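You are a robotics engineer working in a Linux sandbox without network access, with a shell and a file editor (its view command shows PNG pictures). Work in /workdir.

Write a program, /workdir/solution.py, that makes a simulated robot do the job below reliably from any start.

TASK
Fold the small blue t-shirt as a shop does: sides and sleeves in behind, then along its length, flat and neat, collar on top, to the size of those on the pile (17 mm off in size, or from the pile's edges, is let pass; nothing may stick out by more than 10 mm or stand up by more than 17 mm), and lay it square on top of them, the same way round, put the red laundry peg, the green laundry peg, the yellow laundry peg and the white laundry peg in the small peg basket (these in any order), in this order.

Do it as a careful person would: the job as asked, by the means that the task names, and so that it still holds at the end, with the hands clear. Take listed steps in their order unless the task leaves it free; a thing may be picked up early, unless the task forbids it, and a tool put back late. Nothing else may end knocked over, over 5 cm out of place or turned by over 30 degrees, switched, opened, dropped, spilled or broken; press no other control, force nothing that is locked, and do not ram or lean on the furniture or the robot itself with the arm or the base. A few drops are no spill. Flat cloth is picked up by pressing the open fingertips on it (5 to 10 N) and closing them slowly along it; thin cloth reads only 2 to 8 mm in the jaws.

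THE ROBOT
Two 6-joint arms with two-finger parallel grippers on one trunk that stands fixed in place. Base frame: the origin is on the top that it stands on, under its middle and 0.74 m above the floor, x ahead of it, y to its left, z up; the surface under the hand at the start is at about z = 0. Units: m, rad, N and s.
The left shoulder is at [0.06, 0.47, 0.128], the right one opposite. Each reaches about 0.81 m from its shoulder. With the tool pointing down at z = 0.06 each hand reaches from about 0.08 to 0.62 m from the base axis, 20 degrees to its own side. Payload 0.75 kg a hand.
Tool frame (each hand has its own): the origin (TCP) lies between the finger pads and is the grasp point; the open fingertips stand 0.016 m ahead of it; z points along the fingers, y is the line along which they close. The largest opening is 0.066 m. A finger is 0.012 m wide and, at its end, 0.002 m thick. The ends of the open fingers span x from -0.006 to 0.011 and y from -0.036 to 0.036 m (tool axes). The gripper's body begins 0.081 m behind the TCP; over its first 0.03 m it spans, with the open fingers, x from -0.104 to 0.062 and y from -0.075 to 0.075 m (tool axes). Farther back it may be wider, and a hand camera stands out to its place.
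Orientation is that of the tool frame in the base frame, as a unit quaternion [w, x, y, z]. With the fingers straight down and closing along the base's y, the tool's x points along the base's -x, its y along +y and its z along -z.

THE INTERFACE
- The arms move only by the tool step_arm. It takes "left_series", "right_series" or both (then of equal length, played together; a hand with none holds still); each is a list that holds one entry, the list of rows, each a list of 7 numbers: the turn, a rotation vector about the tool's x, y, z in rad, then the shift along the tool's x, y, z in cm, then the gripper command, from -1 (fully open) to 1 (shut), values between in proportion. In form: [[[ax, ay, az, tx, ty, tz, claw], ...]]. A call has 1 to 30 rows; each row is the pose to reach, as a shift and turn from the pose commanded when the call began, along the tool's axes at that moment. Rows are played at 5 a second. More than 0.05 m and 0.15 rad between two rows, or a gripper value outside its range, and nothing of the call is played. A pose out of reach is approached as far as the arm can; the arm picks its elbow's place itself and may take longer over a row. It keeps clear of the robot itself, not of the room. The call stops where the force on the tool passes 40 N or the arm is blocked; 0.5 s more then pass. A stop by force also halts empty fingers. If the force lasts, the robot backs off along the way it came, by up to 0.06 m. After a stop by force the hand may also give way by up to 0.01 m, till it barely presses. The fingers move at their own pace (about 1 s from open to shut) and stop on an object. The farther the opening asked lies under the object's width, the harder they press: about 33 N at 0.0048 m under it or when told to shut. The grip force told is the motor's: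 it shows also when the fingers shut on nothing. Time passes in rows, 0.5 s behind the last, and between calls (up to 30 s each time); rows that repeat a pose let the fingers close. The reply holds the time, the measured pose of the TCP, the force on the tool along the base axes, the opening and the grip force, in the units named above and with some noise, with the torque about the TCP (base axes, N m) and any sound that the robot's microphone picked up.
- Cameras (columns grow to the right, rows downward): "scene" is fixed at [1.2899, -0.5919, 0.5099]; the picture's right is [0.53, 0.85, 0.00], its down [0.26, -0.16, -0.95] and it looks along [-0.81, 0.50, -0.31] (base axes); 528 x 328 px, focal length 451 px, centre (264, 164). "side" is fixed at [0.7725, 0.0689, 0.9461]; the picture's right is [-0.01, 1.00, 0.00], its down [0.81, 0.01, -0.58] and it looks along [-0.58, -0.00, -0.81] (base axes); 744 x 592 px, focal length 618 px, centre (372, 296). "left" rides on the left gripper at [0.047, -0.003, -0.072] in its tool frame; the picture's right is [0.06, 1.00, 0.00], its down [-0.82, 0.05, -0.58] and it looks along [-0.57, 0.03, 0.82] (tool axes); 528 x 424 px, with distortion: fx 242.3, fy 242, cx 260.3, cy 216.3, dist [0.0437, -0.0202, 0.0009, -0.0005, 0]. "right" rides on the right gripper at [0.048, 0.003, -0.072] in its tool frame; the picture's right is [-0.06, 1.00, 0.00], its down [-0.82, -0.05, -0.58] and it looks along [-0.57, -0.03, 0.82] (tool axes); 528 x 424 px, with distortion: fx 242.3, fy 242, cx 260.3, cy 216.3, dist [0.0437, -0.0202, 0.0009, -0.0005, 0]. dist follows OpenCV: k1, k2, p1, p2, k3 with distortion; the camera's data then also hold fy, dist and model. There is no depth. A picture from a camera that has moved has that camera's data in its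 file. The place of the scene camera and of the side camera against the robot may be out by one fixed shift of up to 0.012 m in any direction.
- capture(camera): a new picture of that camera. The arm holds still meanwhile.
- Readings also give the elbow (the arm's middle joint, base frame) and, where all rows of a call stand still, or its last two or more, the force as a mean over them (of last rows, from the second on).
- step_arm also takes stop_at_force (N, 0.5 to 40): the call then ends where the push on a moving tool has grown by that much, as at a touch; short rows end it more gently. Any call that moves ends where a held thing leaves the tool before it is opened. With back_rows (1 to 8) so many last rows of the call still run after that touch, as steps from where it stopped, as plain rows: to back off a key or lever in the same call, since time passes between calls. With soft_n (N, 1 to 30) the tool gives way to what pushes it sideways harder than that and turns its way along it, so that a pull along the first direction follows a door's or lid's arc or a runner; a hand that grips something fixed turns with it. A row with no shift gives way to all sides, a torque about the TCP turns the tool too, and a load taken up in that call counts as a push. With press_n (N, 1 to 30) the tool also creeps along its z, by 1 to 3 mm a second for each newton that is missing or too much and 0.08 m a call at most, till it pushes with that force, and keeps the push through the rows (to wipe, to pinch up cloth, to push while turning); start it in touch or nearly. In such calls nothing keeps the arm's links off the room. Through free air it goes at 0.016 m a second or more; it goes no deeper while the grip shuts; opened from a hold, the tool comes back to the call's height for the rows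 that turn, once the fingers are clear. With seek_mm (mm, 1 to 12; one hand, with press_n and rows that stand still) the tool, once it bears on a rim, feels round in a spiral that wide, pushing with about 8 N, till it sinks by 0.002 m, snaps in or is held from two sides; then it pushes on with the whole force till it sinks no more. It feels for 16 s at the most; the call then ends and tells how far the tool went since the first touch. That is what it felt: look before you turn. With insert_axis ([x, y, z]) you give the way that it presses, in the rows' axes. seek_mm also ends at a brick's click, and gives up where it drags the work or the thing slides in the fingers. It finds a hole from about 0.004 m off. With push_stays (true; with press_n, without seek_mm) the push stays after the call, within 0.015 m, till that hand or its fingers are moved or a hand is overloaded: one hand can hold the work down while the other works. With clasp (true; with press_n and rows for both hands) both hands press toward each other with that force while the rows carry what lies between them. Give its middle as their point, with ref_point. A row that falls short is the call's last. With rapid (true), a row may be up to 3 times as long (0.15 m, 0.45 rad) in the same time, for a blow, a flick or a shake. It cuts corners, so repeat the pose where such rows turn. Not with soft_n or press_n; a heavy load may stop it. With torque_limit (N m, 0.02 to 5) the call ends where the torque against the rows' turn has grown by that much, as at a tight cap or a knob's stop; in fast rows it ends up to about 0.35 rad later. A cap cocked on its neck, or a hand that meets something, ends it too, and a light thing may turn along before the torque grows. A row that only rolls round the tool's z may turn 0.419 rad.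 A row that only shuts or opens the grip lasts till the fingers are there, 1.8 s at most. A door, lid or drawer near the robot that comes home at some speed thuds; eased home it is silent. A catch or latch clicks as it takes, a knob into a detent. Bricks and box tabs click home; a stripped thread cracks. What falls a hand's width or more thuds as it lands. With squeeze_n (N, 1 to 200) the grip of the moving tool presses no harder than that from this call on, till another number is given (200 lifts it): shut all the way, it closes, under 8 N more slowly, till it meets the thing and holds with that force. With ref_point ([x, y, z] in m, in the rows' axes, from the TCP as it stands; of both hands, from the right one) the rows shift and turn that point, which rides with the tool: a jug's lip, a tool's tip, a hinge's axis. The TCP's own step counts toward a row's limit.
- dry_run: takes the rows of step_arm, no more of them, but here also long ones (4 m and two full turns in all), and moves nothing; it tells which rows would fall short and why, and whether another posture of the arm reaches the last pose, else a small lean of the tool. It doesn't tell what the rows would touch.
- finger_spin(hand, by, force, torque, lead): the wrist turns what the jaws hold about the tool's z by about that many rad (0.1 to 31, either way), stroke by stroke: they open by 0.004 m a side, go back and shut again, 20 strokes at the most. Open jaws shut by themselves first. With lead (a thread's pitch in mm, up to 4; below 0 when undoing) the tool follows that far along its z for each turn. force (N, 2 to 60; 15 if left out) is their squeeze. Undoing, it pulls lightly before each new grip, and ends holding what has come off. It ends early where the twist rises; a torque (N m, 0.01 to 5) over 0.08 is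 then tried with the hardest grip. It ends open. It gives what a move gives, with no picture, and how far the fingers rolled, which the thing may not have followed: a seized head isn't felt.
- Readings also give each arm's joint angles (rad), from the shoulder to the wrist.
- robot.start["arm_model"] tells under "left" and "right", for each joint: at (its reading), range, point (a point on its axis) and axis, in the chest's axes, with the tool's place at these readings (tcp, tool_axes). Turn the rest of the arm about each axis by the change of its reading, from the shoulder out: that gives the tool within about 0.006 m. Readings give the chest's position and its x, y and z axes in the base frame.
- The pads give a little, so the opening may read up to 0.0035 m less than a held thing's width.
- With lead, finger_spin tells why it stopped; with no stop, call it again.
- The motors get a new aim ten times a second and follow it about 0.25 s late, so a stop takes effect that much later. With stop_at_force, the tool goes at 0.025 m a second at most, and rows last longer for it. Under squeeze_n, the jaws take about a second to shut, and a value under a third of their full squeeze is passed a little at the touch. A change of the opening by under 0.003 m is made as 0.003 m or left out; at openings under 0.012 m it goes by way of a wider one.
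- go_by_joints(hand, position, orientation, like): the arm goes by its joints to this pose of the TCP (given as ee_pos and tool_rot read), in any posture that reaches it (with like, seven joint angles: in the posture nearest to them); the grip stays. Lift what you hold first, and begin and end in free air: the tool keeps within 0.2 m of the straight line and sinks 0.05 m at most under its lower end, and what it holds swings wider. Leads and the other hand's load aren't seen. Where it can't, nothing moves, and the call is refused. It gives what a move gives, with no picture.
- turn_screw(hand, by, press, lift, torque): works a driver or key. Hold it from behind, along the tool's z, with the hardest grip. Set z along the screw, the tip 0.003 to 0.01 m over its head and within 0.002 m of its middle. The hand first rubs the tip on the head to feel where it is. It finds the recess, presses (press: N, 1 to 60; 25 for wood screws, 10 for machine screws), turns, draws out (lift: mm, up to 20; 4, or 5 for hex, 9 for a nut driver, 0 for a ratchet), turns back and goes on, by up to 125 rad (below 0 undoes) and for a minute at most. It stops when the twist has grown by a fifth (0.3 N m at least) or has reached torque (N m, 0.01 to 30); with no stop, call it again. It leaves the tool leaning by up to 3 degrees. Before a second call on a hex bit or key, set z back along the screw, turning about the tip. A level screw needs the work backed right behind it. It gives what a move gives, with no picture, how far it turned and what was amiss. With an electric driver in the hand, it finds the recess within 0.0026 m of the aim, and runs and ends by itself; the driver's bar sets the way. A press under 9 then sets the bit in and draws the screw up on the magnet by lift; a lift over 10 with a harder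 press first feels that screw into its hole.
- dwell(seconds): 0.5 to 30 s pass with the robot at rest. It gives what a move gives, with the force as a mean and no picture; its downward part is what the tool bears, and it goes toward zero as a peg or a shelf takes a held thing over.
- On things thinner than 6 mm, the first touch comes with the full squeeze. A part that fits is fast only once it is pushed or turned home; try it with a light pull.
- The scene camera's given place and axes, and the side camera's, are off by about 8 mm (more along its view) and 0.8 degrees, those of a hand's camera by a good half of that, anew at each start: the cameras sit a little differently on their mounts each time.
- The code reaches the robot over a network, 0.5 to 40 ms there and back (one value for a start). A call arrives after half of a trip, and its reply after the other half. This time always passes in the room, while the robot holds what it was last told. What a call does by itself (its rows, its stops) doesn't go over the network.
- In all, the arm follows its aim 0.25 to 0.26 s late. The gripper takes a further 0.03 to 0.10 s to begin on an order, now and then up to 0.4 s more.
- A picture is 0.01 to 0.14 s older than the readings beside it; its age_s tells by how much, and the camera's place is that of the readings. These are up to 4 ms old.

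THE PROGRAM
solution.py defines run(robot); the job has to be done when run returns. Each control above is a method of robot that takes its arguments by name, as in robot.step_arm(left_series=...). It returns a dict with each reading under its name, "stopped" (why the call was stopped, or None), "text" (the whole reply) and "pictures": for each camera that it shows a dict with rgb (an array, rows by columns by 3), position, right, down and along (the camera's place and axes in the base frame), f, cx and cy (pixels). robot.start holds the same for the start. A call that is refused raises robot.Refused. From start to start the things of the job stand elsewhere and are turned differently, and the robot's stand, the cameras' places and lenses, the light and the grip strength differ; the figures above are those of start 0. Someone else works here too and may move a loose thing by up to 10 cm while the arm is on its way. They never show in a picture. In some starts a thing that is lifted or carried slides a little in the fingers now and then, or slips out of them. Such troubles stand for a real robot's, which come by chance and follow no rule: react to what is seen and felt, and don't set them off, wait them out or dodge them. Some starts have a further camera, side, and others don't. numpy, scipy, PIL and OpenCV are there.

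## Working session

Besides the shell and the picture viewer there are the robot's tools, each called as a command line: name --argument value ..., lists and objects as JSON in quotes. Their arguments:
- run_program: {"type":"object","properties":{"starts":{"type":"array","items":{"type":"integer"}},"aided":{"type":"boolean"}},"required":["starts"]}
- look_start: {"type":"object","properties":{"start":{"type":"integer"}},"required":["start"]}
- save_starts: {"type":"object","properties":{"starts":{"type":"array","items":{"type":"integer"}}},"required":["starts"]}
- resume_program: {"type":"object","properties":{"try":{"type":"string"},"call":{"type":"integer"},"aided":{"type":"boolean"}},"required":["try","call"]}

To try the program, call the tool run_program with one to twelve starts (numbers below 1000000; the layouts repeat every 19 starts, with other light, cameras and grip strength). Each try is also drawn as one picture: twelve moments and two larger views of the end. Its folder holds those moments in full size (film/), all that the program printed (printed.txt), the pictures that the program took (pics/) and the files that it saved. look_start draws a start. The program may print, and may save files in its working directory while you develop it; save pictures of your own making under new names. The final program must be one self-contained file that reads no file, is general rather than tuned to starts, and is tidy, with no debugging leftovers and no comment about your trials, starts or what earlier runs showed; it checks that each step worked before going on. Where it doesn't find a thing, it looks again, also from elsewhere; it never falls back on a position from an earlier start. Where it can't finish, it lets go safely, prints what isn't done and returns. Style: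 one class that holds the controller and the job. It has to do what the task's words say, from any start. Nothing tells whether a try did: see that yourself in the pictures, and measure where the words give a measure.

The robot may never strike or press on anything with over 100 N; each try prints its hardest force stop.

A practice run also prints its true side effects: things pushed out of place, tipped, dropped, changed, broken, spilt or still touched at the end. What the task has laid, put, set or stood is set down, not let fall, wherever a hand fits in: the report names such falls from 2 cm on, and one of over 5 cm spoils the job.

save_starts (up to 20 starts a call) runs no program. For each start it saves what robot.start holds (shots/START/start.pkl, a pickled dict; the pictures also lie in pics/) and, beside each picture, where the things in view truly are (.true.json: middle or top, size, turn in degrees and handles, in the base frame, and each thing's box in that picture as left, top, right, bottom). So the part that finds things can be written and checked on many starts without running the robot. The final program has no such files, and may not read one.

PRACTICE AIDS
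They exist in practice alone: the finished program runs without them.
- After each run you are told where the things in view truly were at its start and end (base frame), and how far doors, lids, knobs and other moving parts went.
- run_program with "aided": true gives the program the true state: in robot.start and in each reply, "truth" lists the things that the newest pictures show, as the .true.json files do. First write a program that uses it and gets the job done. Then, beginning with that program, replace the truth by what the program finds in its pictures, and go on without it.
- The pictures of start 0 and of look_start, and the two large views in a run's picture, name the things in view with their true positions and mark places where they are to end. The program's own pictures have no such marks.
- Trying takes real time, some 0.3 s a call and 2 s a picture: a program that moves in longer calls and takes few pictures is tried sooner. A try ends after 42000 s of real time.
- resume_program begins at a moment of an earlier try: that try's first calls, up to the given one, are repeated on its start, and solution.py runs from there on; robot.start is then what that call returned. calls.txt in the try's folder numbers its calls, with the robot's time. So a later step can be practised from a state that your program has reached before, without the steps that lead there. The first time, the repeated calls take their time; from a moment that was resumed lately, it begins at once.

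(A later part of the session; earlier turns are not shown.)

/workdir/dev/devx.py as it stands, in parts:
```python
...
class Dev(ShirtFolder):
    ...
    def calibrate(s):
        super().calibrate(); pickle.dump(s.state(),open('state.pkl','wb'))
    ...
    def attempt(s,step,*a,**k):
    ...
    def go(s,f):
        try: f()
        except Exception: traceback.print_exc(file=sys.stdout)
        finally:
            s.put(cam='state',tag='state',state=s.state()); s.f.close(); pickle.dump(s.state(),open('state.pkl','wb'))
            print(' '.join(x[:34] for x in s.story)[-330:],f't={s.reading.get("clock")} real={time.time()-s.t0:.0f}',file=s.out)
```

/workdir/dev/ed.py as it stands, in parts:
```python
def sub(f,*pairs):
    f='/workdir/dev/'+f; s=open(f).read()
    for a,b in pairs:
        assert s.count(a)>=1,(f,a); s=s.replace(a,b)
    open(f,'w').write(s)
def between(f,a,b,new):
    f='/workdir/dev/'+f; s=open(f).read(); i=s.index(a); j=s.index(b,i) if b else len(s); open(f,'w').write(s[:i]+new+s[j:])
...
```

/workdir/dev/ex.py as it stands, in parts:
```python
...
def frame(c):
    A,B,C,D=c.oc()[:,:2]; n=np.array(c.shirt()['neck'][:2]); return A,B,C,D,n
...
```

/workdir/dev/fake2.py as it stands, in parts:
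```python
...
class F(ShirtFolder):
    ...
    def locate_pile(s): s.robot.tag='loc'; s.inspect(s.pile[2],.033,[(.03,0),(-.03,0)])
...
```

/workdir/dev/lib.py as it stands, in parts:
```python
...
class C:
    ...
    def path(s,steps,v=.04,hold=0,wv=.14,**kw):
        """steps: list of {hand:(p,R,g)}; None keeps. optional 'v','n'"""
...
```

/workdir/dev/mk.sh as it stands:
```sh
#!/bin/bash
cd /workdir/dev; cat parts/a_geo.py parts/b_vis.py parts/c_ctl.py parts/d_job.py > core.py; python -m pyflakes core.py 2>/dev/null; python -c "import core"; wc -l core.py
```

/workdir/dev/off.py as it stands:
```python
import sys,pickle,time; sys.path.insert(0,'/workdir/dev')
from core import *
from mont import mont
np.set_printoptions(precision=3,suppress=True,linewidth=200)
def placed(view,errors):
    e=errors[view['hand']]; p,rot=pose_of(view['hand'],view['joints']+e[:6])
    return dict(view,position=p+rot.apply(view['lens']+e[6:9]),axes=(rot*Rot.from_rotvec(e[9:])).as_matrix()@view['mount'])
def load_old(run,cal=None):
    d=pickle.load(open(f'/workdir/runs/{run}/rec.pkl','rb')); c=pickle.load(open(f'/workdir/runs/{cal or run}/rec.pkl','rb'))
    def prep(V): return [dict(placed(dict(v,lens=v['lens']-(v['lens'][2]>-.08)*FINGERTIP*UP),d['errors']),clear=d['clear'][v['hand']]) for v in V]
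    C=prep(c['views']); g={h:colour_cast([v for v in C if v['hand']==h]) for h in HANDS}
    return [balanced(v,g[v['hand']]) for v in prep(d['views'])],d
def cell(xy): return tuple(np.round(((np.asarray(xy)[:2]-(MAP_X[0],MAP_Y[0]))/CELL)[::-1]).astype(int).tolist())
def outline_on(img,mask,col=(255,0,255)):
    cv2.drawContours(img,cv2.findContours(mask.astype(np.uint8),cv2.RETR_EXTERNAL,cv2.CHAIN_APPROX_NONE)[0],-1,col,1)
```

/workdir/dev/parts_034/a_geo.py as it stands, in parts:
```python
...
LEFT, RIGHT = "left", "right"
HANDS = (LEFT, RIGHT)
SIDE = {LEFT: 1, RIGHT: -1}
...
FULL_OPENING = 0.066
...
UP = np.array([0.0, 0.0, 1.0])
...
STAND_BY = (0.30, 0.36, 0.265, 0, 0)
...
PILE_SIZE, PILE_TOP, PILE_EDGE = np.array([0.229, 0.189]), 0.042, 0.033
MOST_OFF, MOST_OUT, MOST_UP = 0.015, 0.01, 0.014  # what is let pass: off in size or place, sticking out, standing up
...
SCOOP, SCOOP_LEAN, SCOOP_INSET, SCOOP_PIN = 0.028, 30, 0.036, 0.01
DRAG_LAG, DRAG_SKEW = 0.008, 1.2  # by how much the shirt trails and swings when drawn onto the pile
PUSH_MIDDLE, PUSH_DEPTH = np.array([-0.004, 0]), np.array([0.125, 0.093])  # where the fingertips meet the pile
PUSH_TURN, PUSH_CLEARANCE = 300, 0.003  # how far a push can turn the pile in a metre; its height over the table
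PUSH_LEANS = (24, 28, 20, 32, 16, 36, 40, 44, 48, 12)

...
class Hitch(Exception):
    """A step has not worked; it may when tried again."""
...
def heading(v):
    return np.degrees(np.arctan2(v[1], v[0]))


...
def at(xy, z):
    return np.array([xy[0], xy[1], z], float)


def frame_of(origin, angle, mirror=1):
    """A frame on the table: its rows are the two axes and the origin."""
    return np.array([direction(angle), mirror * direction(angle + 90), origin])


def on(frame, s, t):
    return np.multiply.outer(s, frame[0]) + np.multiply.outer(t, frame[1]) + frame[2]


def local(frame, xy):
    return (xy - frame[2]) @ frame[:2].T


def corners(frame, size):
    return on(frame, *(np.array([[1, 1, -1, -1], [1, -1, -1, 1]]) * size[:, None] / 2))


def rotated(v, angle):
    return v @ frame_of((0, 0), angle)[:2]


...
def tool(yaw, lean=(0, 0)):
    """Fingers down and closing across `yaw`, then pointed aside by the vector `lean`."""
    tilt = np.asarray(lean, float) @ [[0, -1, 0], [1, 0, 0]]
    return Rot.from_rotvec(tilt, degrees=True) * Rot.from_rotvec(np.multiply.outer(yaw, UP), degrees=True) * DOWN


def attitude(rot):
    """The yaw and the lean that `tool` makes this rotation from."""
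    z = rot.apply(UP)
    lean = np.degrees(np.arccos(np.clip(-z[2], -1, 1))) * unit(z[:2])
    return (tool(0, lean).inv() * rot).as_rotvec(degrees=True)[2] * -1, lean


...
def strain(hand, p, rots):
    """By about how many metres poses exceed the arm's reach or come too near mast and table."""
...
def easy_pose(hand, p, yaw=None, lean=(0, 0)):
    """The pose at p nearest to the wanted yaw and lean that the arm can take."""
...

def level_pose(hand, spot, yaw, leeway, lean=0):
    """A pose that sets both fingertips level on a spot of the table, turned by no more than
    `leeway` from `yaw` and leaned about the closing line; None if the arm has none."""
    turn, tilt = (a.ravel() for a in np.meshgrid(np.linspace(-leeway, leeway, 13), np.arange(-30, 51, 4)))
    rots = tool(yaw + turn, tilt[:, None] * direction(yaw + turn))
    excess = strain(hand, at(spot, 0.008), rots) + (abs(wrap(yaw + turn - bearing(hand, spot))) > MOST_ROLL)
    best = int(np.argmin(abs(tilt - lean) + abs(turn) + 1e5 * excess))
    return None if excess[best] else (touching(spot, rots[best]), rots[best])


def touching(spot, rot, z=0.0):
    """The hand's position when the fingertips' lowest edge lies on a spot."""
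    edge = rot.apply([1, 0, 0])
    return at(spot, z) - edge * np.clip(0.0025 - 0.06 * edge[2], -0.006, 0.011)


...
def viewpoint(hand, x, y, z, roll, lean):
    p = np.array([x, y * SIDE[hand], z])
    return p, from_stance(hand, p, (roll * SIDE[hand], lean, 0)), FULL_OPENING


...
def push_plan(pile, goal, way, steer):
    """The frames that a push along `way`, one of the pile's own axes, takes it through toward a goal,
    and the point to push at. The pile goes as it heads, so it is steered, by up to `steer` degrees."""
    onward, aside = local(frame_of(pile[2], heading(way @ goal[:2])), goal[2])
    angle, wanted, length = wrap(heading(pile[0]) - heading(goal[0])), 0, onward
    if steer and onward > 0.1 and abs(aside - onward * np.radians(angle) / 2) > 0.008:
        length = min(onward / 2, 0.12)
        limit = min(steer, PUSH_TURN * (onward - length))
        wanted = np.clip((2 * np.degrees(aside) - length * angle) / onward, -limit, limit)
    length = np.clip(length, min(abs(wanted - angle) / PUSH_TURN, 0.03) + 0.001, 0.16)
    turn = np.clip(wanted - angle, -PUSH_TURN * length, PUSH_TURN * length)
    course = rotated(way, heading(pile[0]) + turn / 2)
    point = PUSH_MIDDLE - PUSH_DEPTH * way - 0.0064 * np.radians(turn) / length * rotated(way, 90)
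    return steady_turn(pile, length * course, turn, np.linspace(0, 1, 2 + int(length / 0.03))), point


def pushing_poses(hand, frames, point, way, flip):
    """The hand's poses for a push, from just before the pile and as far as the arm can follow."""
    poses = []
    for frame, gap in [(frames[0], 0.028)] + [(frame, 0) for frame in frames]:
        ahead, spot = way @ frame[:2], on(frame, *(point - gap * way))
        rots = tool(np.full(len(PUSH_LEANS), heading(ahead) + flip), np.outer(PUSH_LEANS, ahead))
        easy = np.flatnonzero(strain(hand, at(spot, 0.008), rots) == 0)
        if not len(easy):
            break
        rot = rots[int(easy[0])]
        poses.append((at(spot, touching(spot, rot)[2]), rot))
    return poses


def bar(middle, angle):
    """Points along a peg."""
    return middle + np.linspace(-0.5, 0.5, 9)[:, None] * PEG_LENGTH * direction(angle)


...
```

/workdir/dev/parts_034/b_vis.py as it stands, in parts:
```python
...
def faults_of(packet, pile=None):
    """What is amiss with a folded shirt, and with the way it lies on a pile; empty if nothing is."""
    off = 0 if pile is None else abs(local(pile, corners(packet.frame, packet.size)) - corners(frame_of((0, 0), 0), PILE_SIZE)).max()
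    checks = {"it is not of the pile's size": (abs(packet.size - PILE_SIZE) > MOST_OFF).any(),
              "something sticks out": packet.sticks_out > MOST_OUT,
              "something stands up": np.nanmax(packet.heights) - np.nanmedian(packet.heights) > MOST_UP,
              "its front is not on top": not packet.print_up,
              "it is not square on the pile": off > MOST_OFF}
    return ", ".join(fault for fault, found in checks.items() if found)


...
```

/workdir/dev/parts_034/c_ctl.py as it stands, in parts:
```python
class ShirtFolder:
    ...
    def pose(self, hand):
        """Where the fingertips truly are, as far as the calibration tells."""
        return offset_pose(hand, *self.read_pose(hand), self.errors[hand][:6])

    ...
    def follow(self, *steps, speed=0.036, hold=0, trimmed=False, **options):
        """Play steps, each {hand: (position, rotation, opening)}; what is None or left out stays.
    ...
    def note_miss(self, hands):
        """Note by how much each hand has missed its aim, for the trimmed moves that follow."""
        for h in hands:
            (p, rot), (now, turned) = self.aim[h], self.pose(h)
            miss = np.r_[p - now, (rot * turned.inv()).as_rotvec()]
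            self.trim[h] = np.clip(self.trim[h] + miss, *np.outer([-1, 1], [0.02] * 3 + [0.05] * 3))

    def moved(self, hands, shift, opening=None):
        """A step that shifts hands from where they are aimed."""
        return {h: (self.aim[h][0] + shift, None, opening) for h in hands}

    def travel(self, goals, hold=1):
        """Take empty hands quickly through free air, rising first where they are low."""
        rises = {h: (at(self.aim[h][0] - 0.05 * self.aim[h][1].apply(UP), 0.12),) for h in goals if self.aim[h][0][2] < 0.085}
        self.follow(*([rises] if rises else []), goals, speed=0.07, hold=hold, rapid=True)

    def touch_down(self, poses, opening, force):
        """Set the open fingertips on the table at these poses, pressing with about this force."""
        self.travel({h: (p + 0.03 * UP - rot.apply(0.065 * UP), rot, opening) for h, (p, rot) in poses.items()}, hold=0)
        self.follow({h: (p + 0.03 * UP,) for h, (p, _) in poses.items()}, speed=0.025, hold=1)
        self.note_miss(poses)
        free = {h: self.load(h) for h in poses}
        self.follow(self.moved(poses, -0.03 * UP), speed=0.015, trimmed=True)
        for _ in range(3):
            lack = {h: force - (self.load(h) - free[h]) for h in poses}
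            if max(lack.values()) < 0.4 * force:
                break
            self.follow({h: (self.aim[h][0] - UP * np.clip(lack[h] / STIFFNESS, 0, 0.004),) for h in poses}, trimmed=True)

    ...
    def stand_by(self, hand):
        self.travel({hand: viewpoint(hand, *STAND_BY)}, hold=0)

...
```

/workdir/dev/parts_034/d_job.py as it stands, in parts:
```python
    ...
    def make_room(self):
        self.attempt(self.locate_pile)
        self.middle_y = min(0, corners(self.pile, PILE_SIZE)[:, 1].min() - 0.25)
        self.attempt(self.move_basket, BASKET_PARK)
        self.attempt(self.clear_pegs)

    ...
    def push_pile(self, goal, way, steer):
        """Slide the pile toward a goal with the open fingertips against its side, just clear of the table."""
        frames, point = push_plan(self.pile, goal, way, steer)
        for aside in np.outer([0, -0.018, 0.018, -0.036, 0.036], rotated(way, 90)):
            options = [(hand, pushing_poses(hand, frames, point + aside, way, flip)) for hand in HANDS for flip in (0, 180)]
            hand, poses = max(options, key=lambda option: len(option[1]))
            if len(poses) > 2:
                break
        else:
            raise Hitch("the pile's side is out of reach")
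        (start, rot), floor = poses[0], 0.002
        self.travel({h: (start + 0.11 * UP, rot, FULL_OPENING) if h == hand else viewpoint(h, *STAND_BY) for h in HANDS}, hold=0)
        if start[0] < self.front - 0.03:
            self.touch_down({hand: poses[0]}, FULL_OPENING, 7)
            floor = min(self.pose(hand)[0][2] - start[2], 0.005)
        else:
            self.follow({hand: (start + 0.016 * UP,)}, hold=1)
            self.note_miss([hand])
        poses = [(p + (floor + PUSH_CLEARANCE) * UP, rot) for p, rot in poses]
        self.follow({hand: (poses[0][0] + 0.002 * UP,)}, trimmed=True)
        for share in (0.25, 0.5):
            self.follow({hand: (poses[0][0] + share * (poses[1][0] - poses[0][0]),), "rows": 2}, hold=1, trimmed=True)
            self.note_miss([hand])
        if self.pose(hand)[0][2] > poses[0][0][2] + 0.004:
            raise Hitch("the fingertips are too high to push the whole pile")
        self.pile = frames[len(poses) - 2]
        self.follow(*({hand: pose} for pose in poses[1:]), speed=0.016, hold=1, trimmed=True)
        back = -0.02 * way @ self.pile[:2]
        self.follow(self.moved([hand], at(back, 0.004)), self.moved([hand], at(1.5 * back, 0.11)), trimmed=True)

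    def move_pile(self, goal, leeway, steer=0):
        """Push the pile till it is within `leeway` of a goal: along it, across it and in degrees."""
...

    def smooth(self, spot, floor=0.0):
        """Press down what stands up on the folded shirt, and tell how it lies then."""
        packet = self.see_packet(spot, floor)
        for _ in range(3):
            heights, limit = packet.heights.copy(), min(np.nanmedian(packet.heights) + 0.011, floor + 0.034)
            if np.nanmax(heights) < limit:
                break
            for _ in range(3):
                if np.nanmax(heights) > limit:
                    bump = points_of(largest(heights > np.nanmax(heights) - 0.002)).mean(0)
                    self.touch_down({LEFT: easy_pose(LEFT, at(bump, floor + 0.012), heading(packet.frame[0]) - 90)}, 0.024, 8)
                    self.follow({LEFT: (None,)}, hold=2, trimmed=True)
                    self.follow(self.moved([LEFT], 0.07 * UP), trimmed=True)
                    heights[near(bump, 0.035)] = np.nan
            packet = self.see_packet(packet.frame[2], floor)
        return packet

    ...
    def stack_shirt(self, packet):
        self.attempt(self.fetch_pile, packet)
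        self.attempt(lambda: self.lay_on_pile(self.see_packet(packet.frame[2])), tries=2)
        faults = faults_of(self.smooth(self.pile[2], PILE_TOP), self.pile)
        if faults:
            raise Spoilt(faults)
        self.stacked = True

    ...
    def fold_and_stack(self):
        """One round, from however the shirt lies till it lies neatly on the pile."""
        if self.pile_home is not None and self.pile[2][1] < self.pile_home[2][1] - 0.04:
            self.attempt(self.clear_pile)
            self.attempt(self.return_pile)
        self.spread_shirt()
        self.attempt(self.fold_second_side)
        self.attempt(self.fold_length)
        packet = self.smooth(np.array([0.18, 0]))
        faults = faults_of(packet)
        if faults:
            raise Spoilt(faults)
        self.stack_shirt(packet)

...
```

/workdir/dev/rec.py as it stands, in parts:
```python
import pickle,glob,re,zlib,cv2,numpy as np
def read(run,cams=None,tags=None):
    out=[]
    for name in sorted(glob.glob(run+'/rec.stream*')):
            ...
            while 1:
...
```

```bash
cd /workdir/dev; cat ed.py; cat mk.sh; cat > /tmp/e1.py <<'EOF'
import sys; sys.path.insert(0,'/workdir/dev')
from ed import *
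sub(C,('''        rises = {h: (at(self.aim[h][0] - 0.05 * self.aim[h][1].apply(UP), 0.12),) for h in goals if self.aim[h][0][2] < 0.085}
''','''        rises = {h: risen(h, *self.aim[h]) for h in goals if self.aim[h][0][2] < 0.085}
'''),
('''        """Set the open fingertips on the table at these poses, pressing with about this force."""
        self.travel({h: (p + 0.03 * UP - rot.apply(0.065 * UP), rot, opening) for h, (p, rot) in poses.items()}, hold=0)
        self.follow({h: (p + 0.03 * UP,) for h, (p, _) in poses.items()}, speed=0.025, hold=1)
''','''        """Set the open fingertips on the table at these poses, pressing with about this force. They
        come straight down, so that the joints' friction has settled when the free load is read."""
        self.travel({h: (p + 0.055 * UP - rot.apply(0.04 * UP), rot, opening) for h, (p, rot) in poses.items()}, hold=0)
        self.follow(*({h: (p + z * UP,) for h, (p, _) in poses.items()} for z in (0.055, 0.026)), speed=0.025, hold=1)
'''),
('''        self.follow(self.moved(poses, -0.03 * UP), speed=0.015, trimmed=True)
''','''        self.follow(self.moved(poses, -0.026 * UP), speed=0.014, trimmed=True)
'''))
sub(A,('''def level_pose(''','''def risen(hand, p, rot):
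    """The pose of a hand that has been drawn back and up from the table."""
    p = at(p - 0.05 * rot.apply(UP), 0.12)
    return easy_pose(hand, p, *attitude(rot)) if strain(hand, p, rot) else (p, rot)


def level_pose('''),
('''np.linspace(0, 1, 2 + int(length / 0.03))), point''','''np.linspace(0, 1, 2 + int(length / 0.025))), point'''),
('DRAG_LAG, DRAG_SKEW = 0.008, 1.2  # by how much the shirt trails and swings when drawn onto the pile',
 'DRAG_LAG, DRAG_SKEW, DRAG_SPREAD = 0.008, 0.6, 0.009  # how the shirt trails, swings and widens when drawn onto the pile'))
sub(D,('''            floor = min(self.pose(hand)[0][2] - start[2], 0.005)
''','''            floor = min(self.pose(hand)[0][2] - start[2], 0.004)
'''),
('''            self.follow({hand: (start + 0.016 * UP,)}, hold=1)
''','''            self.follow({hand: (start + 0.045 * UP,)}, {hand: (start + 0.016 * UP,)}, hold=1)
'''),
('''        if self.pose(hand)[0][2] > poses[0][0][2] + 0.004:
            raise Hitch("the fingertips are too high to push the whole pile")
        self.pile = frames[len(poses) - 2]
        self.follow(*({hand: pose} for pose in poses[1:]), speed=0.016, hold=1, trimmed=True)
''','''        for pose, frame in zip(poses[1:], frames):
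            if self.pose(hand)[0][2] > self.aim[hand][0][2] + PUSH_RISE:
                break
            self.follow({hand: pose}, speed=0.016, trimmed=True)
            self.note_miss([hand])
            self.pile = frame
'''),
('''        """Slide the pile toward a goal with the open fingertips against its side, just clear of the table."""
''','''        """Slide the pile toward a goal with the open fingertips against its side. They are kept
        just clear of the table, as higher up they would shift the upper shirts alone."""
'''),
('''                    self.touch_down({LEFT: easy_pose(LEFT, at(bump, floor + 0.012), heading(packet.frame[0]) - 90)}, 0.024, 8)
                    self.follow({LEFT: (None,)}, hold=2, trimmed=True)
                    self.follow(self.moved([LEFT], 0.07 * UP), trimmed=True)
                    heights''','''                    self.press_down(at(bump, floor + 0.012), heading(packet.frame[0]))
                    heights'''),
('''    def smooth(self''','''    def press_down(self, p, angle):
        """Press on a point with the fingertips of the nearer hand, set one behind the other along an angle."""
        hand, other = HANDS if p[1] > -0.02 else HANDS[::-1]
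        self.stand_by(other)
        self.touch_down({hand: easy_pose(hand, p, angle - 90 * SIDE[hand])}, 0.024, 8)
        self.follow({hand: (None,)}, hold=2, trimmed=True)
        self.follow(self.moved([hand], 0.07 * UP), trimmed=True)

    def smooth(self'''),
('faults_of(self.smooth(self.pile[2], PILE_TOP), self.pile)','faults_of(self.attempt(self.smooth, self.pile[2], PILE_TOP), self.pile)'),
('packet = self.smooth(np.array([0.18, 0]))','packet = self.attempt(self.smooth, np.array([0.18, 0]))'))
sub(A,('''PUSH_TURN, PUSH_CLEARANCE = 300, 0.003  # how far a push can turn the pile in a metre; its height over the table
''','''PUSH_TURN = 300  # how far a push can turn the pile in a metre
PUSH_CLEARANCE, PUSH_RISE = 0.0025, 0.006  # the fingertips' height over the table, and how far they may ride up
'''))
sub(B,('''    off = 0 if pile is None else abs(local(pile, corners(packet.frame, packet.size)) - corners(frame_of((0, 0), 0), PILE_SIZE)).max()
    checks = {"it is not of the pile's size": (abs(packet.size - PILE_SIZE) > MOST_OFF).any(),
''','''    size, off = packet.size + (0, DRAG_SPREAD), 0
    if pile is not None:
        size, off = packet.size, abs(local(pile, corners(packet.frame, packet.size)) - corners(frame_of((0, 0), 0), PILE_SIZE)).max()
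    checks = {"it is not of the pile's size": (abs(size - PILE_SIZE) > MOST_OFF).any(),
'''))
EOF
python /tmp/e1.py && bash mk.sh; grep -n "stand_by" parts/*.py | cut -c1-140
```

```text
def sub(f,*pairs):
    f='/workdir/dev/'+f; s=open(f).read()
    for a,b in pairs:
        assert s.count(a)>=1,(f,a); s=s.replace(a,b)
    open(f,'w').write(s)
def between(f,a,b,new):
    f='/workdir/dev/'+f; s=open(f).read(); i=s.index(a); j=s.index(b,i) if b else len(s); open(f,'w').write(s[:i]+new+s[j:])
A,B,C,D='parts/a_geo.py','parts/b_vis.py','parts/c_ctl.py','parts/d_job.py'
#!/bin/bash
cd /workdir/dev; cat parts/a_geo.py parts/b_vis.py parts/c_ctl.py parts/d_job.py > core.py; python -m pyflakes core.py 2>/dev/null; python -c "import core"; wc -l core.py
1662 core.py
parts/c_ctl.py:224:        self.stand_by(RIGHT)
parts/c_ctl.py:231:    def stand_by(self, hand):
parts/d_job.py:8:                self.stand_by(LEFT)
parts/d_job.py:47:        self.stand_by(LEFT)
parts/d_job.py:273:        self.stand_by(LEFT if hand == RIGHT else RIGHT)
parts/d_job.py:447:        self.stand_by(other)
```

```bash
cd /workdir; cat > solution.py <<'EOF'
import sys; sys.path.insert(0,'/workdir/dev')
from devx import *
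def run(robot):
    c=Dev(robot); c.cap=2500
    def job():
        c.calibrate(); c.locate_pile(); c.pile_home=c.pile
        x=np.clip(c.front-.075,.429,.439)
        c.move_pile(frame_of((x+.004,.235),0),(.016,.03,12))
        c.move_pile(frame_of((x,.06),0),(.03,.014,6),steer=5)
        c.attempt(c.return_pile)
    c.go(job)
EOF
cd dev; for s in 1 2 3 4 5 6; do timeout 200 python fake2.py $s 2>&1 | tail -1 | cut -c1-200; done
```

```text
(no output)
```

```bash
cd /workdir/dev; cat fake2.py | head -80; python fake2.py 1 v 2>&1 | tail -5 | cut -c1-200
```

```text
import sys,pickle; sys.path.insert(0,'/workdir/dev')
from fake import *
rng=np.random.default_rng(int(sys.argv[1]))
class F(ShirtFolder):
    def __init__(s,front,pile):
        super().__init__(Robot()); s.friction={h:np.zeros(6)+1e-9 for h in HANDS}; s.sag={h:np.zeros(6) for h in HANDS}; s.log=[]; s.front=front; s.pile=pile; s.middle_y=0; s.worst=0
        s.travel({h:viewpoint(h,*STAND_BY) for h in HANDS})
    def look(s,h): return None
    def locate_pile(s): s.robot.tag='loc'; s.inspect(s.pile[2],.033,[(.03,0),(-.03,0)])
    def push_pile(s,*a):
        s.robot.tag='push'; old=s.pile; super().push_pile(*a); d=np.linalg.norm(s.pile[2]-old[2])
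        s.pile=frame_of(s.pile[2]+rng.normal(size=2)*(.003+.01*d),heading(s.pile[0])+rng.normal()*(1+8*d)); s.worst=max(s.worst,s.pile[2][0]-s.front)
        s.log.append(f"{'L' if s.aim[LEFT][0][2]<.2 else 'R'}{np.round(s.pile[2]*100).astype(int).tolist()}{heading(s.pile[0]):.0f}".replace(' ',''))
    def turn_strip(s): return frame_of((np.clip(s.front-.455,.054,.075),0),0)
    def check_grip(s,*h): s.ends=s.aim[LEFT][0][0]
    def see_packet(s,spot,floor=0):
        s.robot.tag='insp'; s.inspect(spot,floor+.02); s.robot.tag='lay'; return Packet(s.pile if floor else frame_of((s.ends0+.062,0),0),np.array([.229,.19]),np.zeros(3),0,True)
bad=0
for n,front,pile in pickle.load(open('piles.pkl','rb'))[:19]:
    c=F(front,pile)
    try:
        c.robot.tag='len'; c.fold_length(); c.ends0=c.ends+.008*(front>.48); c.stack_shirt(c.see_packet(np.array([.18,0]))); c.log.append('*'); c.attempt(c.return_pile)
    except Exception as e: print(n,'FAIL',repr(e),traceback.extract_tb(e.__traceback__)[-1].lineno)
    if len(sys.argv)>2 or np.linalg.norm(c.pile[2]-pile[2])>.03 or len(c.log)>int(__import__('os').environ.get('N',30)): print(n,'%.2f'%front,np.round(pile[2]*100).astype(int),'%.0f'%heading(pile[0]),*c.log,'miss',np.round(1000*local(pile,c.pile[2])),'|',*[f'{k[0][:6]}.{k[1]}.{k[2]} {v}'.replace(', ',',').replace('.0,',',') for k,v in c.robot.worst.items() if v>.005])
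53 0.47 [30 40] -5 L[30,24]2 L[42,25]-2 L[42,9]3 L[43,0]0 * R[42,8]17 R[40,17]2 R[40,24]1 L[38,34]24 L[37,39]16 L[36,44]1 L[36,39]-8 L[31,41]-4 miss [5. 9.] | push.l.span 0.006
54 0.52 [31 40] -14 L[29,24]-4 L[44,23]-0 L[44,8]-1 L[44,0]-1 * R[43,8]13 R[42,18]-5 R[42,22]-5 L[41,26]-1 L[40,35]22 L[38,44]3 L[37,39]-10 L[31,40]-16 miss [ 0. -1.] | push.l.span 0.012
55 0.52 [33 59] 20 L[36,44]-3 L[35,27]0 L[36,23]1 L[45,24]3 L[45,12]-6 L[44,0]-1 * R[44,10]18 R[43,19]-3 R[43,21]-3 L[42,26]1 L[40,38]26 L[36,54]-2 L[35,59]13 L[32,58]21 miss [-6. -0.] | push.l.span 0
56 0.52 [26 32] -10 L[25,29]-8 L[25,23]-2 L[41,23]-5 L[45,23]0 L[44,6]0 L[45,0]2 * R[43,8]19 R[42,17]1 R[42,21]2 L[41,26]-1 L[40,34]28 L[38,44]-1 L[36,30]-16 L[27,32]-9 miss [9. 5.] | push.l.span 0.00
57 0.51 [31 53] 5 L[32,37]1 L[32,23]-3 L[44,22]-1 L[42,5]-1 L[42,0]-1 * R[40,10]16 R[39,19]0 L[39,26]-2 L[37,37]26 L[35,48]-1 L[35,53]4 L[31,52]6 miss [-2. -6.] |
```

run_program --starts '[118,122,127]' --aided true

```text
start 118: the program ran to its end; ended at 328 s after 307 calls; force stops 0; side effects: ww pile was pushed out of place; picture: runs/035_start118/film.png
truly, at the start (base frame, m): small blue t-shirt middle [0.237, 0.077, 0.033], its own corners (two of the hem, then the upper outer ends) [[0.242, 0.011, 0.002], [0.257, 0.041, 0.001], [0.209, 0.146, 0.001], [0.274, 0.003, 0.001]], the middle of its top edge [0.208, 0.028, 0.03], 21% lying open; red laundry peg middle [0.413, -0.315, 0.008], turned -35.0 degrees; small peg basket top [0.163, -0.274, 0.006], turned -90.0 degrees; green laundry peg middle [0.445, -0.25, 0.008], turned -179.0 degrees; yellow laundry peg middle [0.312, -0.277, 0.008], turned 157.0 degrees; white laundry peg middle [0.407, -0.107, 0.008], turned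 53.0 degrees; small peg basket middle [0.163, -0.274, 0.027], turned 90.0 degrees
truly, at the end (base frame, m): small blue t-shirt middle [0.232, 0.067, 0.032], its own corners (two of the hem, then the upper outer ends) [[0.233, 0.005, 0.002], [0.251, 0.033, 0.001], [0.209, 0.146, 0.001], [0.259, -0.012, 0.001]], the middle of its top edge [0.196, 0.026, 0.025], 22% lying open; red laundry peg middle [0.413, -0.315, 0.008], turned -35.0 degrees; small peg basket top [0.163, -0.274, 0.006], turned -90.0 degrees; green laundry peg middle [0.445, -0.25, 0.008], turned -179.0 degrees; yellow laundry peg middle [0.312, -0.277, 0.008], turned 157.0 degrees; white laundry peg middle [0.407, -0.107, 0.008], turned 53.0 degrees; folded yellow t-shirt middle [0.431, 0.238, 0.031], turned 84.0 degrees; folded cream t-shirt middle [0.42, 0.243, 0.01], turned 84.0 degrees; small peg basket middle [0.163, -0.274, 0.027], turned 90.0 degrees
!push_pile:the move ended early (o !push_pile:the move ended early (o !push_pile:the move ended early (o !push_pile:the move ended early (o t=328.3 real=392

start 122: the program ran to its end; ended at 275 s after 245 calls; force stops 0; side effects: ww pile was pushed out of place; picture: runs/035_start122/film.png
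truly, at the start (base frame, m): small blue t-shirt middle [0.199, 0.111, 0.033], its own corners (two of the hem, then the upper outer ends) [[0.196, 0.044, 0.002], [0.214, 0.072, 0.001], [0.181, 0.183, 0.001], [0.226, 0.032, 0.001]], the middle of its top edge [0.164, 0.066, 0.03], 21% lying open; red laundry peg middle [0.253, -0.361, 0.008], turned 163.0 degrees; small peg basket top [0.082, -0.247, 0.006], turned -100.0 degrees; green laundry peg middle [0.292, -0.22, 0.008], turned 157.0 degrees; yellow laundry peg middle [0.419, -0.056, 0.008], turned -94.0 degrees; white laundry peg middle [0.298, -0.025, 0.008], turned -98.0 degrees; folded yellow t-shirt middle [0.299, 0.395, 0.031], turned 87.0 degrees; folded cream t-shirt middle [0.289, 0.395, 0.01], turned 84.0 degrees; small peg basket middle [0.082, -0.247, 0.027], turned 80.0 degrees
truly, at the end (base frame, m): small blue t-shirt middle [0.194, 0.086, 0.031], its own corners (two of the hem, then the upper outer ends) [[0.194, 0.027, 0.002], [0.214, 0.054, 0.001], [0.187, 0.154, 0.003], [0.223, 0.012, 0.001]], the middle of its top edge [0.16, 0.049, 0.016], 20% lying open; red laundry peg middle [0.253, -0.361, 0.008], turned 163.0 degrees; small peg basket top [0.082, -0.247, 0.006], turned -100.0 degrees; green laundry peg middle [0.292, -0.22, 0.008], turned 157.0 degrees; yellow laundry peg middle [0.413, -0.058, 0.008], turned -94.0 degrees; white laundry peg middle [0.298, -0.025, 0.008], turned -98.0 degrees; folded yellow t-shirt middle [0.426, 0.227, 0.031], turned 86.0 degrees; folded cream t-shirt middle [0.417, 0.227, 0.01], turned 86.0 degrees; small peg basket middle [0.082, -0.247, 0.027], turned 80.0 degrees
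!push_pile:the move ended early (o !push_pile:the move ended early (o !push_pile:the move ended early (o !push_pile:the move ended early (o t=275.1 real=354

start 127: the program ran to its end; ended at 275 s after 254 calls; force stops 0; side effects: ww pile was pushed out of place; picture: runs/035_start127/film.png
truly, at the start (base frame, m): small blue t-shirt middle [0.231, 0.169, 0.033], its own corners (two of the hem, then the upper outer ends) [[0.243, 0.104, 0.002], [0.254, 0.135, 0.001], [0.195, 0.235, 0.001], [0.276, 0.099, 0.001]], the middle of its top edge [0.207, 0.118, 0.031], 21% lying open; red laundry peg middle [0.454, -0.224, 0.008], turned -32.0 degrees; small peg basket top [0.183, -0.258, 0.006], turned -123.0 degrees; green laundry peg middle [0.37, -0.282, 0.008], turned -54.0 degrees; yellow laundry peg middle [0.351, -0.118, 0.008], turned 71.0 degrees; white laundry peg middle [0.388, -0.017, 0.008], turned -139.0 degrees; small peg basket middle [0.183, -0.258, 0.027], turned 57.0 degrees
truly, at the end (base frame, m): small blue t-shirt middle [0.258, 0.138, 0.028], its own corners (two of the hem, then the upper outer ends) [[0.217, 0.084, 0.002], [0.249, 0.094, 0.001], [0.286, 0.23, 0.001], [0.232, 0.051, 0.001]], the middle of its top edge [0.199, 0.126, 0.007], 22% lying open; red laundry peg middle [0.454, -0.224, 0.008], turned -32.0 degrees; small peg basket top [0.183, -0.258, 0.006], turned -123.0 degrees; green laundry peg middle [0.37, -0.282, 0.008], turned -54.0 degrees; yellow laundry peg middle [0.351, -0.118, 0.008], turned 71.0 degrees; white laundry peg middle [0.391, -0.053, 0.008], turned 177.0 degrees; folded yellow t-shirt middle [0.439, 0.201, 0.031], turned 88.0 degrees; folded cream t-shirt middle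 [0.429, 0.203, 0.01], turned 87.0 degrees; small peg basket middle [0.183, -0.258, 0.027], turned 57.0 degrees
!push_pile:the move ended early (o !push_pile:the pile's side is out  !push_pile:the pile's side is out  !push_pile:the pile's side is out  t=275.0 real=486
```

```bash
cd /workdir; f=runs/035_start118/log.txt; n=$(grep -n "!! push" $f | head -1 | cut -d: -f1); sed -n $((n-8)),$((n+1))p $f | cut -c1-700; grep "^TEXT" $f | sed 's/.*right_elbow//' | cut -c1-300 | head -3; python dev/t39.py '035_start1*' 0 30
```

```text
#225 step t 253.6 r0    | l [430,100,3] e[0,-1,6] F[11.7,-15.4,15.0] w66.0 
#226 step t 254.3 r0    | l [430,99,5] e[0,-1,-2] F[-3.4,3.5,-5.6] w66.0 
#227 step t 255.4 r1    | l [430,106,2] e[-1,-1,-3] F[15.6,-21.0,-1.3] w66.0 
#228 step t 256.5 r1    | l [433,115,5] e[2,1,-1] F[16.1,-17.8,-3.1] w66.0 
#229 step t 257.4 r1    | l [432,127,14] e[1,-1,7] F[-16.1,18.1,-0.3] w66.0 
#230 step t 258.8 r1  OOR  | l [429,101,90] e[-1,3,-26] F[-0.2,0.5,2.4] w66.0 
TEXT clock: 258.8 left_ee_pos: [0.4289, 0.0998, 0.1067] left_tool_rot: [0.155, -0.678, 0.703, 0.151] left_ft_force: [-0.2, 0.5, 2.4] left_wrist_torque: [-0.14, -0.24, -0.06] left_gripper_width: 0.066 left_gripper_force: 0.1 left_joint angles: [0.892, 1.068, 0.0, 0.276, -0.325, 2.114, 2.302] left_elbow: [0.2431, 0.243, 0.2201] left hand out of reach, approached as far as the arm can: row 4 (row 4: joint
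#231 go_b t 259.6 r1    
!! push_pile9: Hitch the move ended early (out of reach)
#232 SNAP x1 c[232,67,32] top0.105 open0.22 oc[[233,5,2],[251,33,1],[209,146,1],[259,-12,1]] n[0.196,0.026,0.025]
TEXT clock: 258.8 left_ee_pos: [0.4289, 0.0998, 0.1067] left_tool_rot: [0.155, -0.678, 0.703, 0.151] left_ft_force: [-0.2, 0.5, 2.4] left_wrist_torque: [-0.14, -0.24, -0.06] left_gripper_width: 0.066 left_gripper_force: 0.1 left_joint angles: [0.892, 1.068, 0.0, 0.276, -0.325, 2.114, 2.302] left_elb
TEXT clock: 260.5 left_ee_pos: [0.4286, 0.1005, 0.1137] left_tool_rot: [0.155, -0.679, 0.702, 0.149] left_ft_force: [-2.8, 4.9, 1.6] left_wrist_torque: [-0.34, -0.16, -0.1] left_gripper_width: 0.066 left_gripper_force: 0.0 left_joint angles: [0.892, 1.08, 0.0, 0.227, -0.332, 2.143, 2.292] left_elbow
TEXT clock: 280.0 left_ee_pos: [0.4495, 0.1053, 0.1038] left_tool_rot: [-0.128, 0.709, 0.682, 0.128] left_ft_force: [-5.2, 5.9, 0.9] left_wrist_torque: [-0.25, -0.11, -0.1] left_gripper_width: 0.066 left_gripper_force: 0.0 left_joint angles: [0.843, 1.08, 0.0, 0.241, -0.279, 2.073, -0.873] left_elbo
118
  [0,-10 l z 27(5) 4(6) 4(9) 4(12) 8(-9) 6(-5) 7(-5) 7(-4) 6(-4) 6(-4) 7(-4) 5(-3) 6(-4) 7(-3) 8(0) -> [386,343]@2.2 cream[-14,-3]
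  [0,-10 l z 30(6) 5(5) 3(12) 6(-9) 4(-3) 5(-5) 5(-4) 7(-4) 9(3) 3(5) 4(2) 5(4) -> [387,234]@2.6 cream[-13,-3]
  [1000, l z 33(7) 4(10) 4(22) 6(-9) 4(4) 5(3) 6(3) 6(3) 6(2) 7(2) -> [437,236]@0.4 cream[-11,-2]
  [0,-10 l z 29(5) 5(5) 3(15) 5(-9) 6(-1) 6(1) 5(3) 6(3) 6(3) 4(2) 5(3) 6(1) 6(3) 5(1) -> [439,77]@2.8 cream[-12,-3]
  [0,-10 l z 26(3) 4(5) 4(5) 3(10) 4(-9) 6(1) 6(2) 7(1) 5(1) -> [440,60]@2.1 cream[-13,-2]
  [0,100 r z 26(4) 5(4) 3(6) 3(10) 7(-3) 5(1) 5(1) 7(1) 6(0) 9(2) -> [438,100]@10.7 cream[-14,-6]
  [0,100 r z 27(4) 4(5) 4(9) 4(-5) 5(1) 5(0) 5(0) 6(0) 6(-0) 7(5) 6(4) -> [430,181]@-1.6 cream[-11,2]
  [0,100 r z 25(5) 4(6) 4(6) 4(7) 4(11) 8(-3) 6(-0) 9(0) 6(2) 9(3) 12(5) -> [432,221]@-2.9 cream[-11,2]
  [0,100 l z 20(3) 8(4) 4(5) 3(5) 3(15) 5(-6) 2(-1) 5(-3) 14(-0) -> [432,221]@-3.2 cream[-11,1]
  [0,100 l z 20(4) 2(4) 0(8) 0(9) 7(-4) 0(-1) 1(-2) 11(1) -> [432,226]@-3.7 cream[-11,2]
  [0,100 l z 21(4) 4(5) 1(6) 0(8) 6(-3) 0(-0) 0(-2) 11(-1) -> [433,231]@-4.4 cream[-11,3]
122
  [0,-10 l z 27(7) 6(6) 4(7) 3(16) 12(-10) 8(-4) 6(-4) 6(-4) 6(-4) 5(-4) 6(-4) 7(-4) 6(0) 6(2) 7(2) -> [304,233]@2.4 cream[-13,-2]
  [1000, l z 29(7) 5(6) 4(23) 10(-10) 11(2) 4(13) 9(1) 4(7) 7(2) 7(3) 6(2) 8(2) 7(2) -> [426,240]@1.0 cream[-10,-2]
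  [0,-10 l z 26(5) 6(5) 4(10) 8(-9) 10(-0) 6(5) 6(1) 8(2) 5(2) 6(3) 7(1) 7(2) 5(1) 6(1) -> [431,63]@3.9 cream[-11,-3]
  [0,100 r z 20(11) 20(18) 20(10) 20(18) -> [430,90]@4.2 cream[-12,-3]
  [0,100 r z 27(5) 5(4) 4(9) 4(12) 7(-4) 8(-0) 7(0) 7(-0) 5(1) 8(1) 7(1) 8(2) -> [431,181]@-2.0 cream[-9,2]
  [0,100 r z 29(5) 5(6) 5(8) 5(13) 5(-4) 6(-1) 8(0) 6(0) 10(2) 10(4) -> [431,222]@-2.5 cream[-10,1]
  [0,100 l z 21(1) 6(5) 4(5) 3(10) 6(-5) 3(-1) 4(-2) 18(-0) -> [430,222]@-2.6 cream[-10,1]
  [0,100 l z 12(5) 6(5) 0(0) 1(-2) 19(-2) -> [431,224]@-2.8 cream[-9,0]
  [0,100 l z 10(6) 6(2) 0(-1) 5(-2) 18(-1) -> [430,226]@-3.1 cream[-10,0]
127
  [0,-10 l z 30(4) 6(14) 8(-7) 6(-5) 8(-4) 9(-4) 9(-4) 8(-5) 9(-4) 9(-5) 8(-4) 8(-5) 9(-4) -> [361,336]@2.3 cream[-13,-2]
  [0,-10 l z 31(6) 6(9) 6(17) 11(-8) 8(-3) 8(-3) 7(-4) 7(-5) 8(-3) 10(2) 7(4) 8(2) -> [368,234]@2.3 cream[-13,-3]
  [1000, l z 31(5) 10(15) 14(-8) 12(4) 12(6) 11(7) 11(7) 11(7) 11(7) 11(9) -> [445,250]@8.9 cream[-12,-5]
  [0,-10 l z 28(6) 6(7) 6(14) 8(-8) 9(1) 9(3) 9(2) 7(0) 9(0) 7(1) 8(1) -> [451,154]@-2.9 cream[-9,1]
  [0,-10 l z 30(6) 6(10) 6(13) 6(-7) 7(2) 9(2) 7(2) 8(2) 9(2) 8(2) 8(2) -> [452,60]@1.6 cream[-12,-2]
  [0,100 r z 25(4) 6(6) 5(8) 5(12) 6(-4) 8(0) 9(1) 7(-0) 7(0) 10(1) -> [449,101]@11.3 cream[-11,-6]
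  [0,100 r z 29(4) 8(3) 6(9) 7(-5) 5(1) 9(0) 8(0) 9(1) 6(4) 6(-1) 17(1) -> [447,179]@-0.7 cream[-10,2]
  [0,100 r z 26(4) 6(4) 6(8) 6(10) 9(-5) 9(1) 10(1) 7(1) 16(3) -> [446,200]@-1.2 cream[-10,2]
  [0,100 l z 20(3) 6(4) 3(6) 3(12) 8(-4) 3(-4) 4(-3) 16(0) -> [446,200]@-1.3 cream[-10,2]
  [0,100 l z  -> [446,200]@-1.4 cream[-10,2]
  [0,100 l z  -> [446,200]@-1.3 cream[-10,2]
```

```bash
cd /workdir/dev; cat > /tmp/e2.py <<'EOF'
import sys; sys.path.insert(0,'/workdir/dev')
from ed import *
between(A,'def pushing_poses','def bar(','''def pushing_poses(hand, frames, point, way, flip):
    """The hand's poses for a push, from just before the pile and as far as the arm can follow.
    It keeps one lean, since a joint that turns back would make the fingertips jump."""
    spots = [on(frames[0], *(point - 0.028 * way))] + [on(frame, *point) for frame in frames]
    aheads = [way @ frame[:2] for frame in frames[:1] + frames]
    rots = [tool(np.full(len(PUSH_LEANS), heading(ahead) + flip), np.outer(PUSH_LEANS, ahead)) for ahead in aheads]
    reach = np.cumprod([strain(hand, at(spot, 0.008), rot) == 0 for spot, rot in zip(spots, rots)], 0).sum(0)
    lean = int(np.argmax(reach))
    return [(at(spot, touching(spot, rot[lean])[2]), rot[lean]) for spot, rot in zip(spots, rots)][:reach[lean]]


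''')
sub(D,('np.outer([0, -0.018, 0.018, -0.036, 0.036], rotated(way, 90))','np.outer(0.018 * np.array([0, -1, 1, -2, 2, -3, 3]), rotated(way, 90))'),
('''        self.travel({h: (start + 0.11 * UP, rot, FULL_OPENING) if h == hand else viewpoint(h, *STAND_BY) for h in HANDS}, hold=0)
''','''        self.travel({h: (*risen(h, start, rot), FULL_OPENING) if h == hand else viewpoint(h, *STAND_BY) for h in HANDS}, hold=0)
'''),
('''            self.follow({hand: (start + 0.045 * UP,)}, {hand''','''            self.follow({hand: (start + 0.045 * UP, rot)}, {hand'''),
('''        back = -0.02 * way @ self.pile[:2]
        self.follow(self.moved([hand], at(back, 0.004)), self.moved([hand], at(1.5 * back, 0.11)), trimmed=True)
''','''        self.follow(self.moved([hand], at(-0.02 * way @ self.pile[:2], 0.004)), trimmed=True)
        self.follow({hand: risen(hand, *self.aim[hand])}, trimmed=True)
'''))
EOF
python /tmp/e2.py && bash mk.sh; for s in 1 2 3 4 5 6; do timeout 250 python fake2.py $s 2>&1 | tail -3 | cut -c1-330; done; python fake2.py 1 v 2>&1 | cut -c1-300 | sed 's/.*miss//' | head -20
```

```text
1659 core.py
 [ 9. -2.] | push.l.span 0.008
 [ 1. 11.] | push.l.span 0.007
 [17. -1.] | push.l.span 0.006
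 [ 2. -2.] | push.l.span 0.012
 [19.  1.] | push.l.span 0.009
 [6. 7.] | push.l.span 0.006
 [  0. -10.] | push.l.span 0.012
 [3. 4.] | push.l.span 0.011
 [3. 8.] |
 [ 5. 15.] | push.l.span 0.014
 [28. -6.] | push.l.span 0.012
 [6. 9.] | push.l.span 0.008
 [1. 3.] |
 [ 4. -5.] | push.l.span 0.009
 [5. 9.] | push.l.span 0.006
 [ 0. -1.] | push.l.span 0.012
 [-6. -0.] | push.l.span 0.01
 [9. 5.] | push.l.span 0.007
 [-2. -6.] |
```

```bash
cd /workdir/dev; cat fake.py | head -50; grep -h "^TEXT" ../runs/03[345]_start*/log.txt | grep -o "out of reach, approached.*" | sed 's/row [0-9]*//g' | cut -c1-100 | sort | uniq -c | head
```

```text
"""kinematic dry run of the job over the 19 layouts with scripted cloth"""
import sys,json,glob,traceback; sys.path.insert(0,'/workdir/dev')
import core; from core import *
np.set_printoptions(precision=3,suppress=True,linewidth=200)
from off import cell,mont
ims=[]
def truth(n):
    T={}
    for f in glob.glob(f'/workdir/shots/{n}/pics/*.true.json'):
        d=json.load(open(f)); d=d if isinstance(d,list) else next(v for v in d.values() if isinstance(v,list))
        for t in d:
            if 'centre' in t: T[t['name']]=t
    T.setdefault('folded yellow t-shirt',dict(centre=[.27+.005*n,.56-.012*n,0],yaw=90+[-30,18,0][n%3]))
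    return T
class Robot:
    class Refused(Exception): pass
    def __init__(s):
        s.P={LEFT:(np.array([.396,.469,.19]),tool(0)),RIGHT:(np.array([.28,-.31,.34]),tool(0))}; s.w={h:.066 for h in HANDS}; s.held=.003; s.clock=0; s.worst={}; s.where={}; s.tag=''; s.start=s.reply()
    def reply(s):
        r=dict(stopped=None,text='',clock=s.clock)
        for h in HANDS:
            p,rot=s.P[h]; x,y,z,w=rot.as_quat(); low=p[2]-abs(rot.apply([0,1,0])[2])*s.w[h]/2
            r.update({h+'_ee_pos':p-FINGERTIP*rot.apply(UP),h+'_tool_rot':np.array([w,x,y,z]),h+'_gripper_width':s.w[h],h+'_gripper_force':0,h+'_ft_force':np.array([0,0,max(0,2500*(.003-low))]),h+'_joint angles':np.zeros(7)})
        return r
    def go_by_joints(s,**k): return s.reply()
    def step_arm(s,rapid=False,stop_at_force=None,press_n=None,**k):
        for key,(rows,) in k.items():
            h=key[:-7]; p0,r0=s.P[h]; t0=p0-FINGERTIP*r0.apply(UP); last=np.zeros(6); assert len(rows)<=30
            for row in rows:
                row=np.array(row); sc=3 if rapid else 1
                assert np.linalg.norm(row[3:6]-last[3:])<=5*sc,('shift',s.tag); assert (Rot.from_rotvec(last[:3]).inv()*Rot.from_rotvec(row[:3])).magnitude()<=.15*sc,('turn',s.tag); last=row[:6]
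                rot=r0*Rot.from_rotvec(row[:3]); p=t0+r0.apply(row[3:6]/100)+FINGERTIP*rot.apply(UP); s.check(h,p,rot)
            s.P[h]=p,rot; s.w[h]=max(s.held,(1-row[6])*.033)
        s.clock+=len(rows)*.2+.5
        if min(np.linalg.norm(a-b)-ra-rb for a,ra in zip(balls_of(*s.P[LEFT]),HAND_BALLS[:,3]) for b,rb in zip(balls_of(*s.P[RIGHT]),HAND_BALLS[:,3]))<.01: s.worst[s.tag,'both','hands']=1
        return s.reply()
    def check(s,h,p,rot):
        for k,v in limits(h,p,rot).items():
            if v>s.worst.get((s.tag,h[0],k),0): s.worst[s.tag,h[0],k]=round(float(v),3); s.where[s.tag,h[0],k]=np.round(p,2).tolist(),np.round(stance_of(h,p,rot)).tolist()
def limits(h,p,rot):
    q,span=joints_of(h,p,rot); B=balls_of(p,rot); R=HAND_BALLS[:,3]; w,sh=B[-1,:2],SHOULDER[h][:2]; f=np.clip(-(w-sh)@sh/((w-sh)@(w-sh)),0,1)
    return dict(span=span-.59,near=.18-span,pitchlo=.15-q[4],pitchhi=q[4]-2.17,twist=abs(q[3])-2.2,roll=abs(q[5])-2.98,mast=(R+.028-np.hypot(B[:,0],B[:,1])).max(),arm=.06-np.linalg.norm(sh+f*(w-sh)),table=(R-B[:,2]).max(),
                basket=((R+.053-B[:,2])*(np.linalg.norm(B[:,:2]-BASKET_PARK,axis=1)<.095+R*.7)).max())
def poly(P):
    m=np.zeros((len(MAP_X),len(MAP_Y)),np.uint8); cv2.fillPoly(m,[np.round((P-(MAP_X[0],MAP_Y[0]))/CELL)[:,::-1].astype(np.int32)],1); return m>0
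class Fake(ShirtFolder):
    def __init__(s,n):
        s.n=n; s.T=truth(n); super().__init__(Robot()); s.friction={h:np.zeros(6)+1e-9 for h in HANDS}; s.sag={h:np.zeros(6) for h in HANDS}; s.log=[]
        s.pegs={c:(np.array(s.T[c+' laundry peg']['centre'][:2]),s.T[c+' laundry peg']['yaw']) for c in PEG_COLOURS}; s.bk=np.array(s.T['small peg basket']['centre'][:2])
        s.F=frame_of(s.T['small blue t-shirt']['centre'][:2],0); s.shape=np.array([(0,-.11),(.04,-.1),(.12,0),(.05,.1),(-.08,.03)]); s.up=n%2==0; s.k=0
      1 out of reach, approached as far as the arm can:  (: joint
      1 out of reach, approached as far as the arm can:  (: joint 5 
      1 out of reach, approached as far as the arm can:  (: t
      1 out of reach, approached as far as the arm can:  (: th
      4 out of reach, approached as far as the arm can:  (: the
      2 out of reach, approached as far as the arm can:  (: the 
      4 out of reach, approached as far as the arm can:  (: the a
      4 out of reach, approached as far as the arm can:  (: the ar
      2 out of reach, approached as far as the arm can:  (: the arm
      2 out of reach, approached as far as the arm can:  (: the arm i
```

```bash
cd /workdir/dev; cat > /tmp/e3.py <<'EOF'
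import sys; sys.path.insert(0,'/workdir/dev')
from ed import *
between(A,'def risen','def level_pose','''def eased(hand, p, rot):
    """A pose as it is, or leaned as far as the arm needs."""
    return easy_pose(hand, p, *attitude(rot)) if strain(hand, p, rot) else (p, rot)


def risen(hand, p, rot):
    """The pose of a hand that has been drawn back and up from the table."""
    return eased(hand, at(p - 0.05 * rot.apply(UP), 0.12), rot)


''')
sub(C,('''        self.travel({h: (p + 0.055 * UP - rot.apply(0.04 * UP), rot, opening) for h, (p, rot) in poses.items()}, hold=0)
        self.follow(*({h: (p + z * UP,) for h, (p, _) in poses.items()} for z in (0.055, 0.026)), speed=0.025, hold=1)
''','''        self.travel({h: (*eased(h, p + 0.055 * UP - rot.apply(0.04 * UP), rot), opening) for h, (p, rot) in poses.items()}, hold=0)
        self.follow(*({h: (p + z * UP, rot) for h, (p, rot) in poses.items()} for z in (0.055, 0.026)), speed=0.025, hold=1)
'''))
EOF
python /tmp/e3.py && bash mk.sh; for s in 1 2 3 4 5 6 7 8; do timeout 250 python fake2.py $s 2>&1 | tail -3 | cut -c1-330; done; python fake2.py 1 v 2>&1 | cut -c1-400 | sed 's/.*miss//' | head -20
cd /workdir; cat > solution.py <<'EOF'
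import sys; sys.path.insert(0,'/workdir/dev')
from devx import *
def run(robot):
    c=Dev(robot); c.cap=3500
    def job():
        c.calibrate(); c.make_room(); c.pile_home=c.pile
        x=np.clip(c.front-.075,.429,.439)
        c.move_pile(frame_of((x+.004,.235),0),(.016,.03,12))
        c.move_pile(frame_of((x,.0),0),(.03,.014,6),steer=5)
        c.attempt(c.return_pile)
    c.go(job)
EOF
```

```text
1663 core.py
 [ 9. -2.] |
 [ 1. 11.] |
 [17. -1.] |
 [ 2. -2.] |
 [19.  1.] |
 [6. 7.] |
 [  0. -10.] |
 [3. 4.] |
 [3. 8.] |
 [ 5. 15.] |
 [28. -6.] |
 [6. 9.] |
 [1. 3.] |
 [ 4. -5.] |
 [5. 9.] |
 [ 0. -1.] |
 [-6. -0.] |
 [9. 5.] |
 [-2. -6.] |
```

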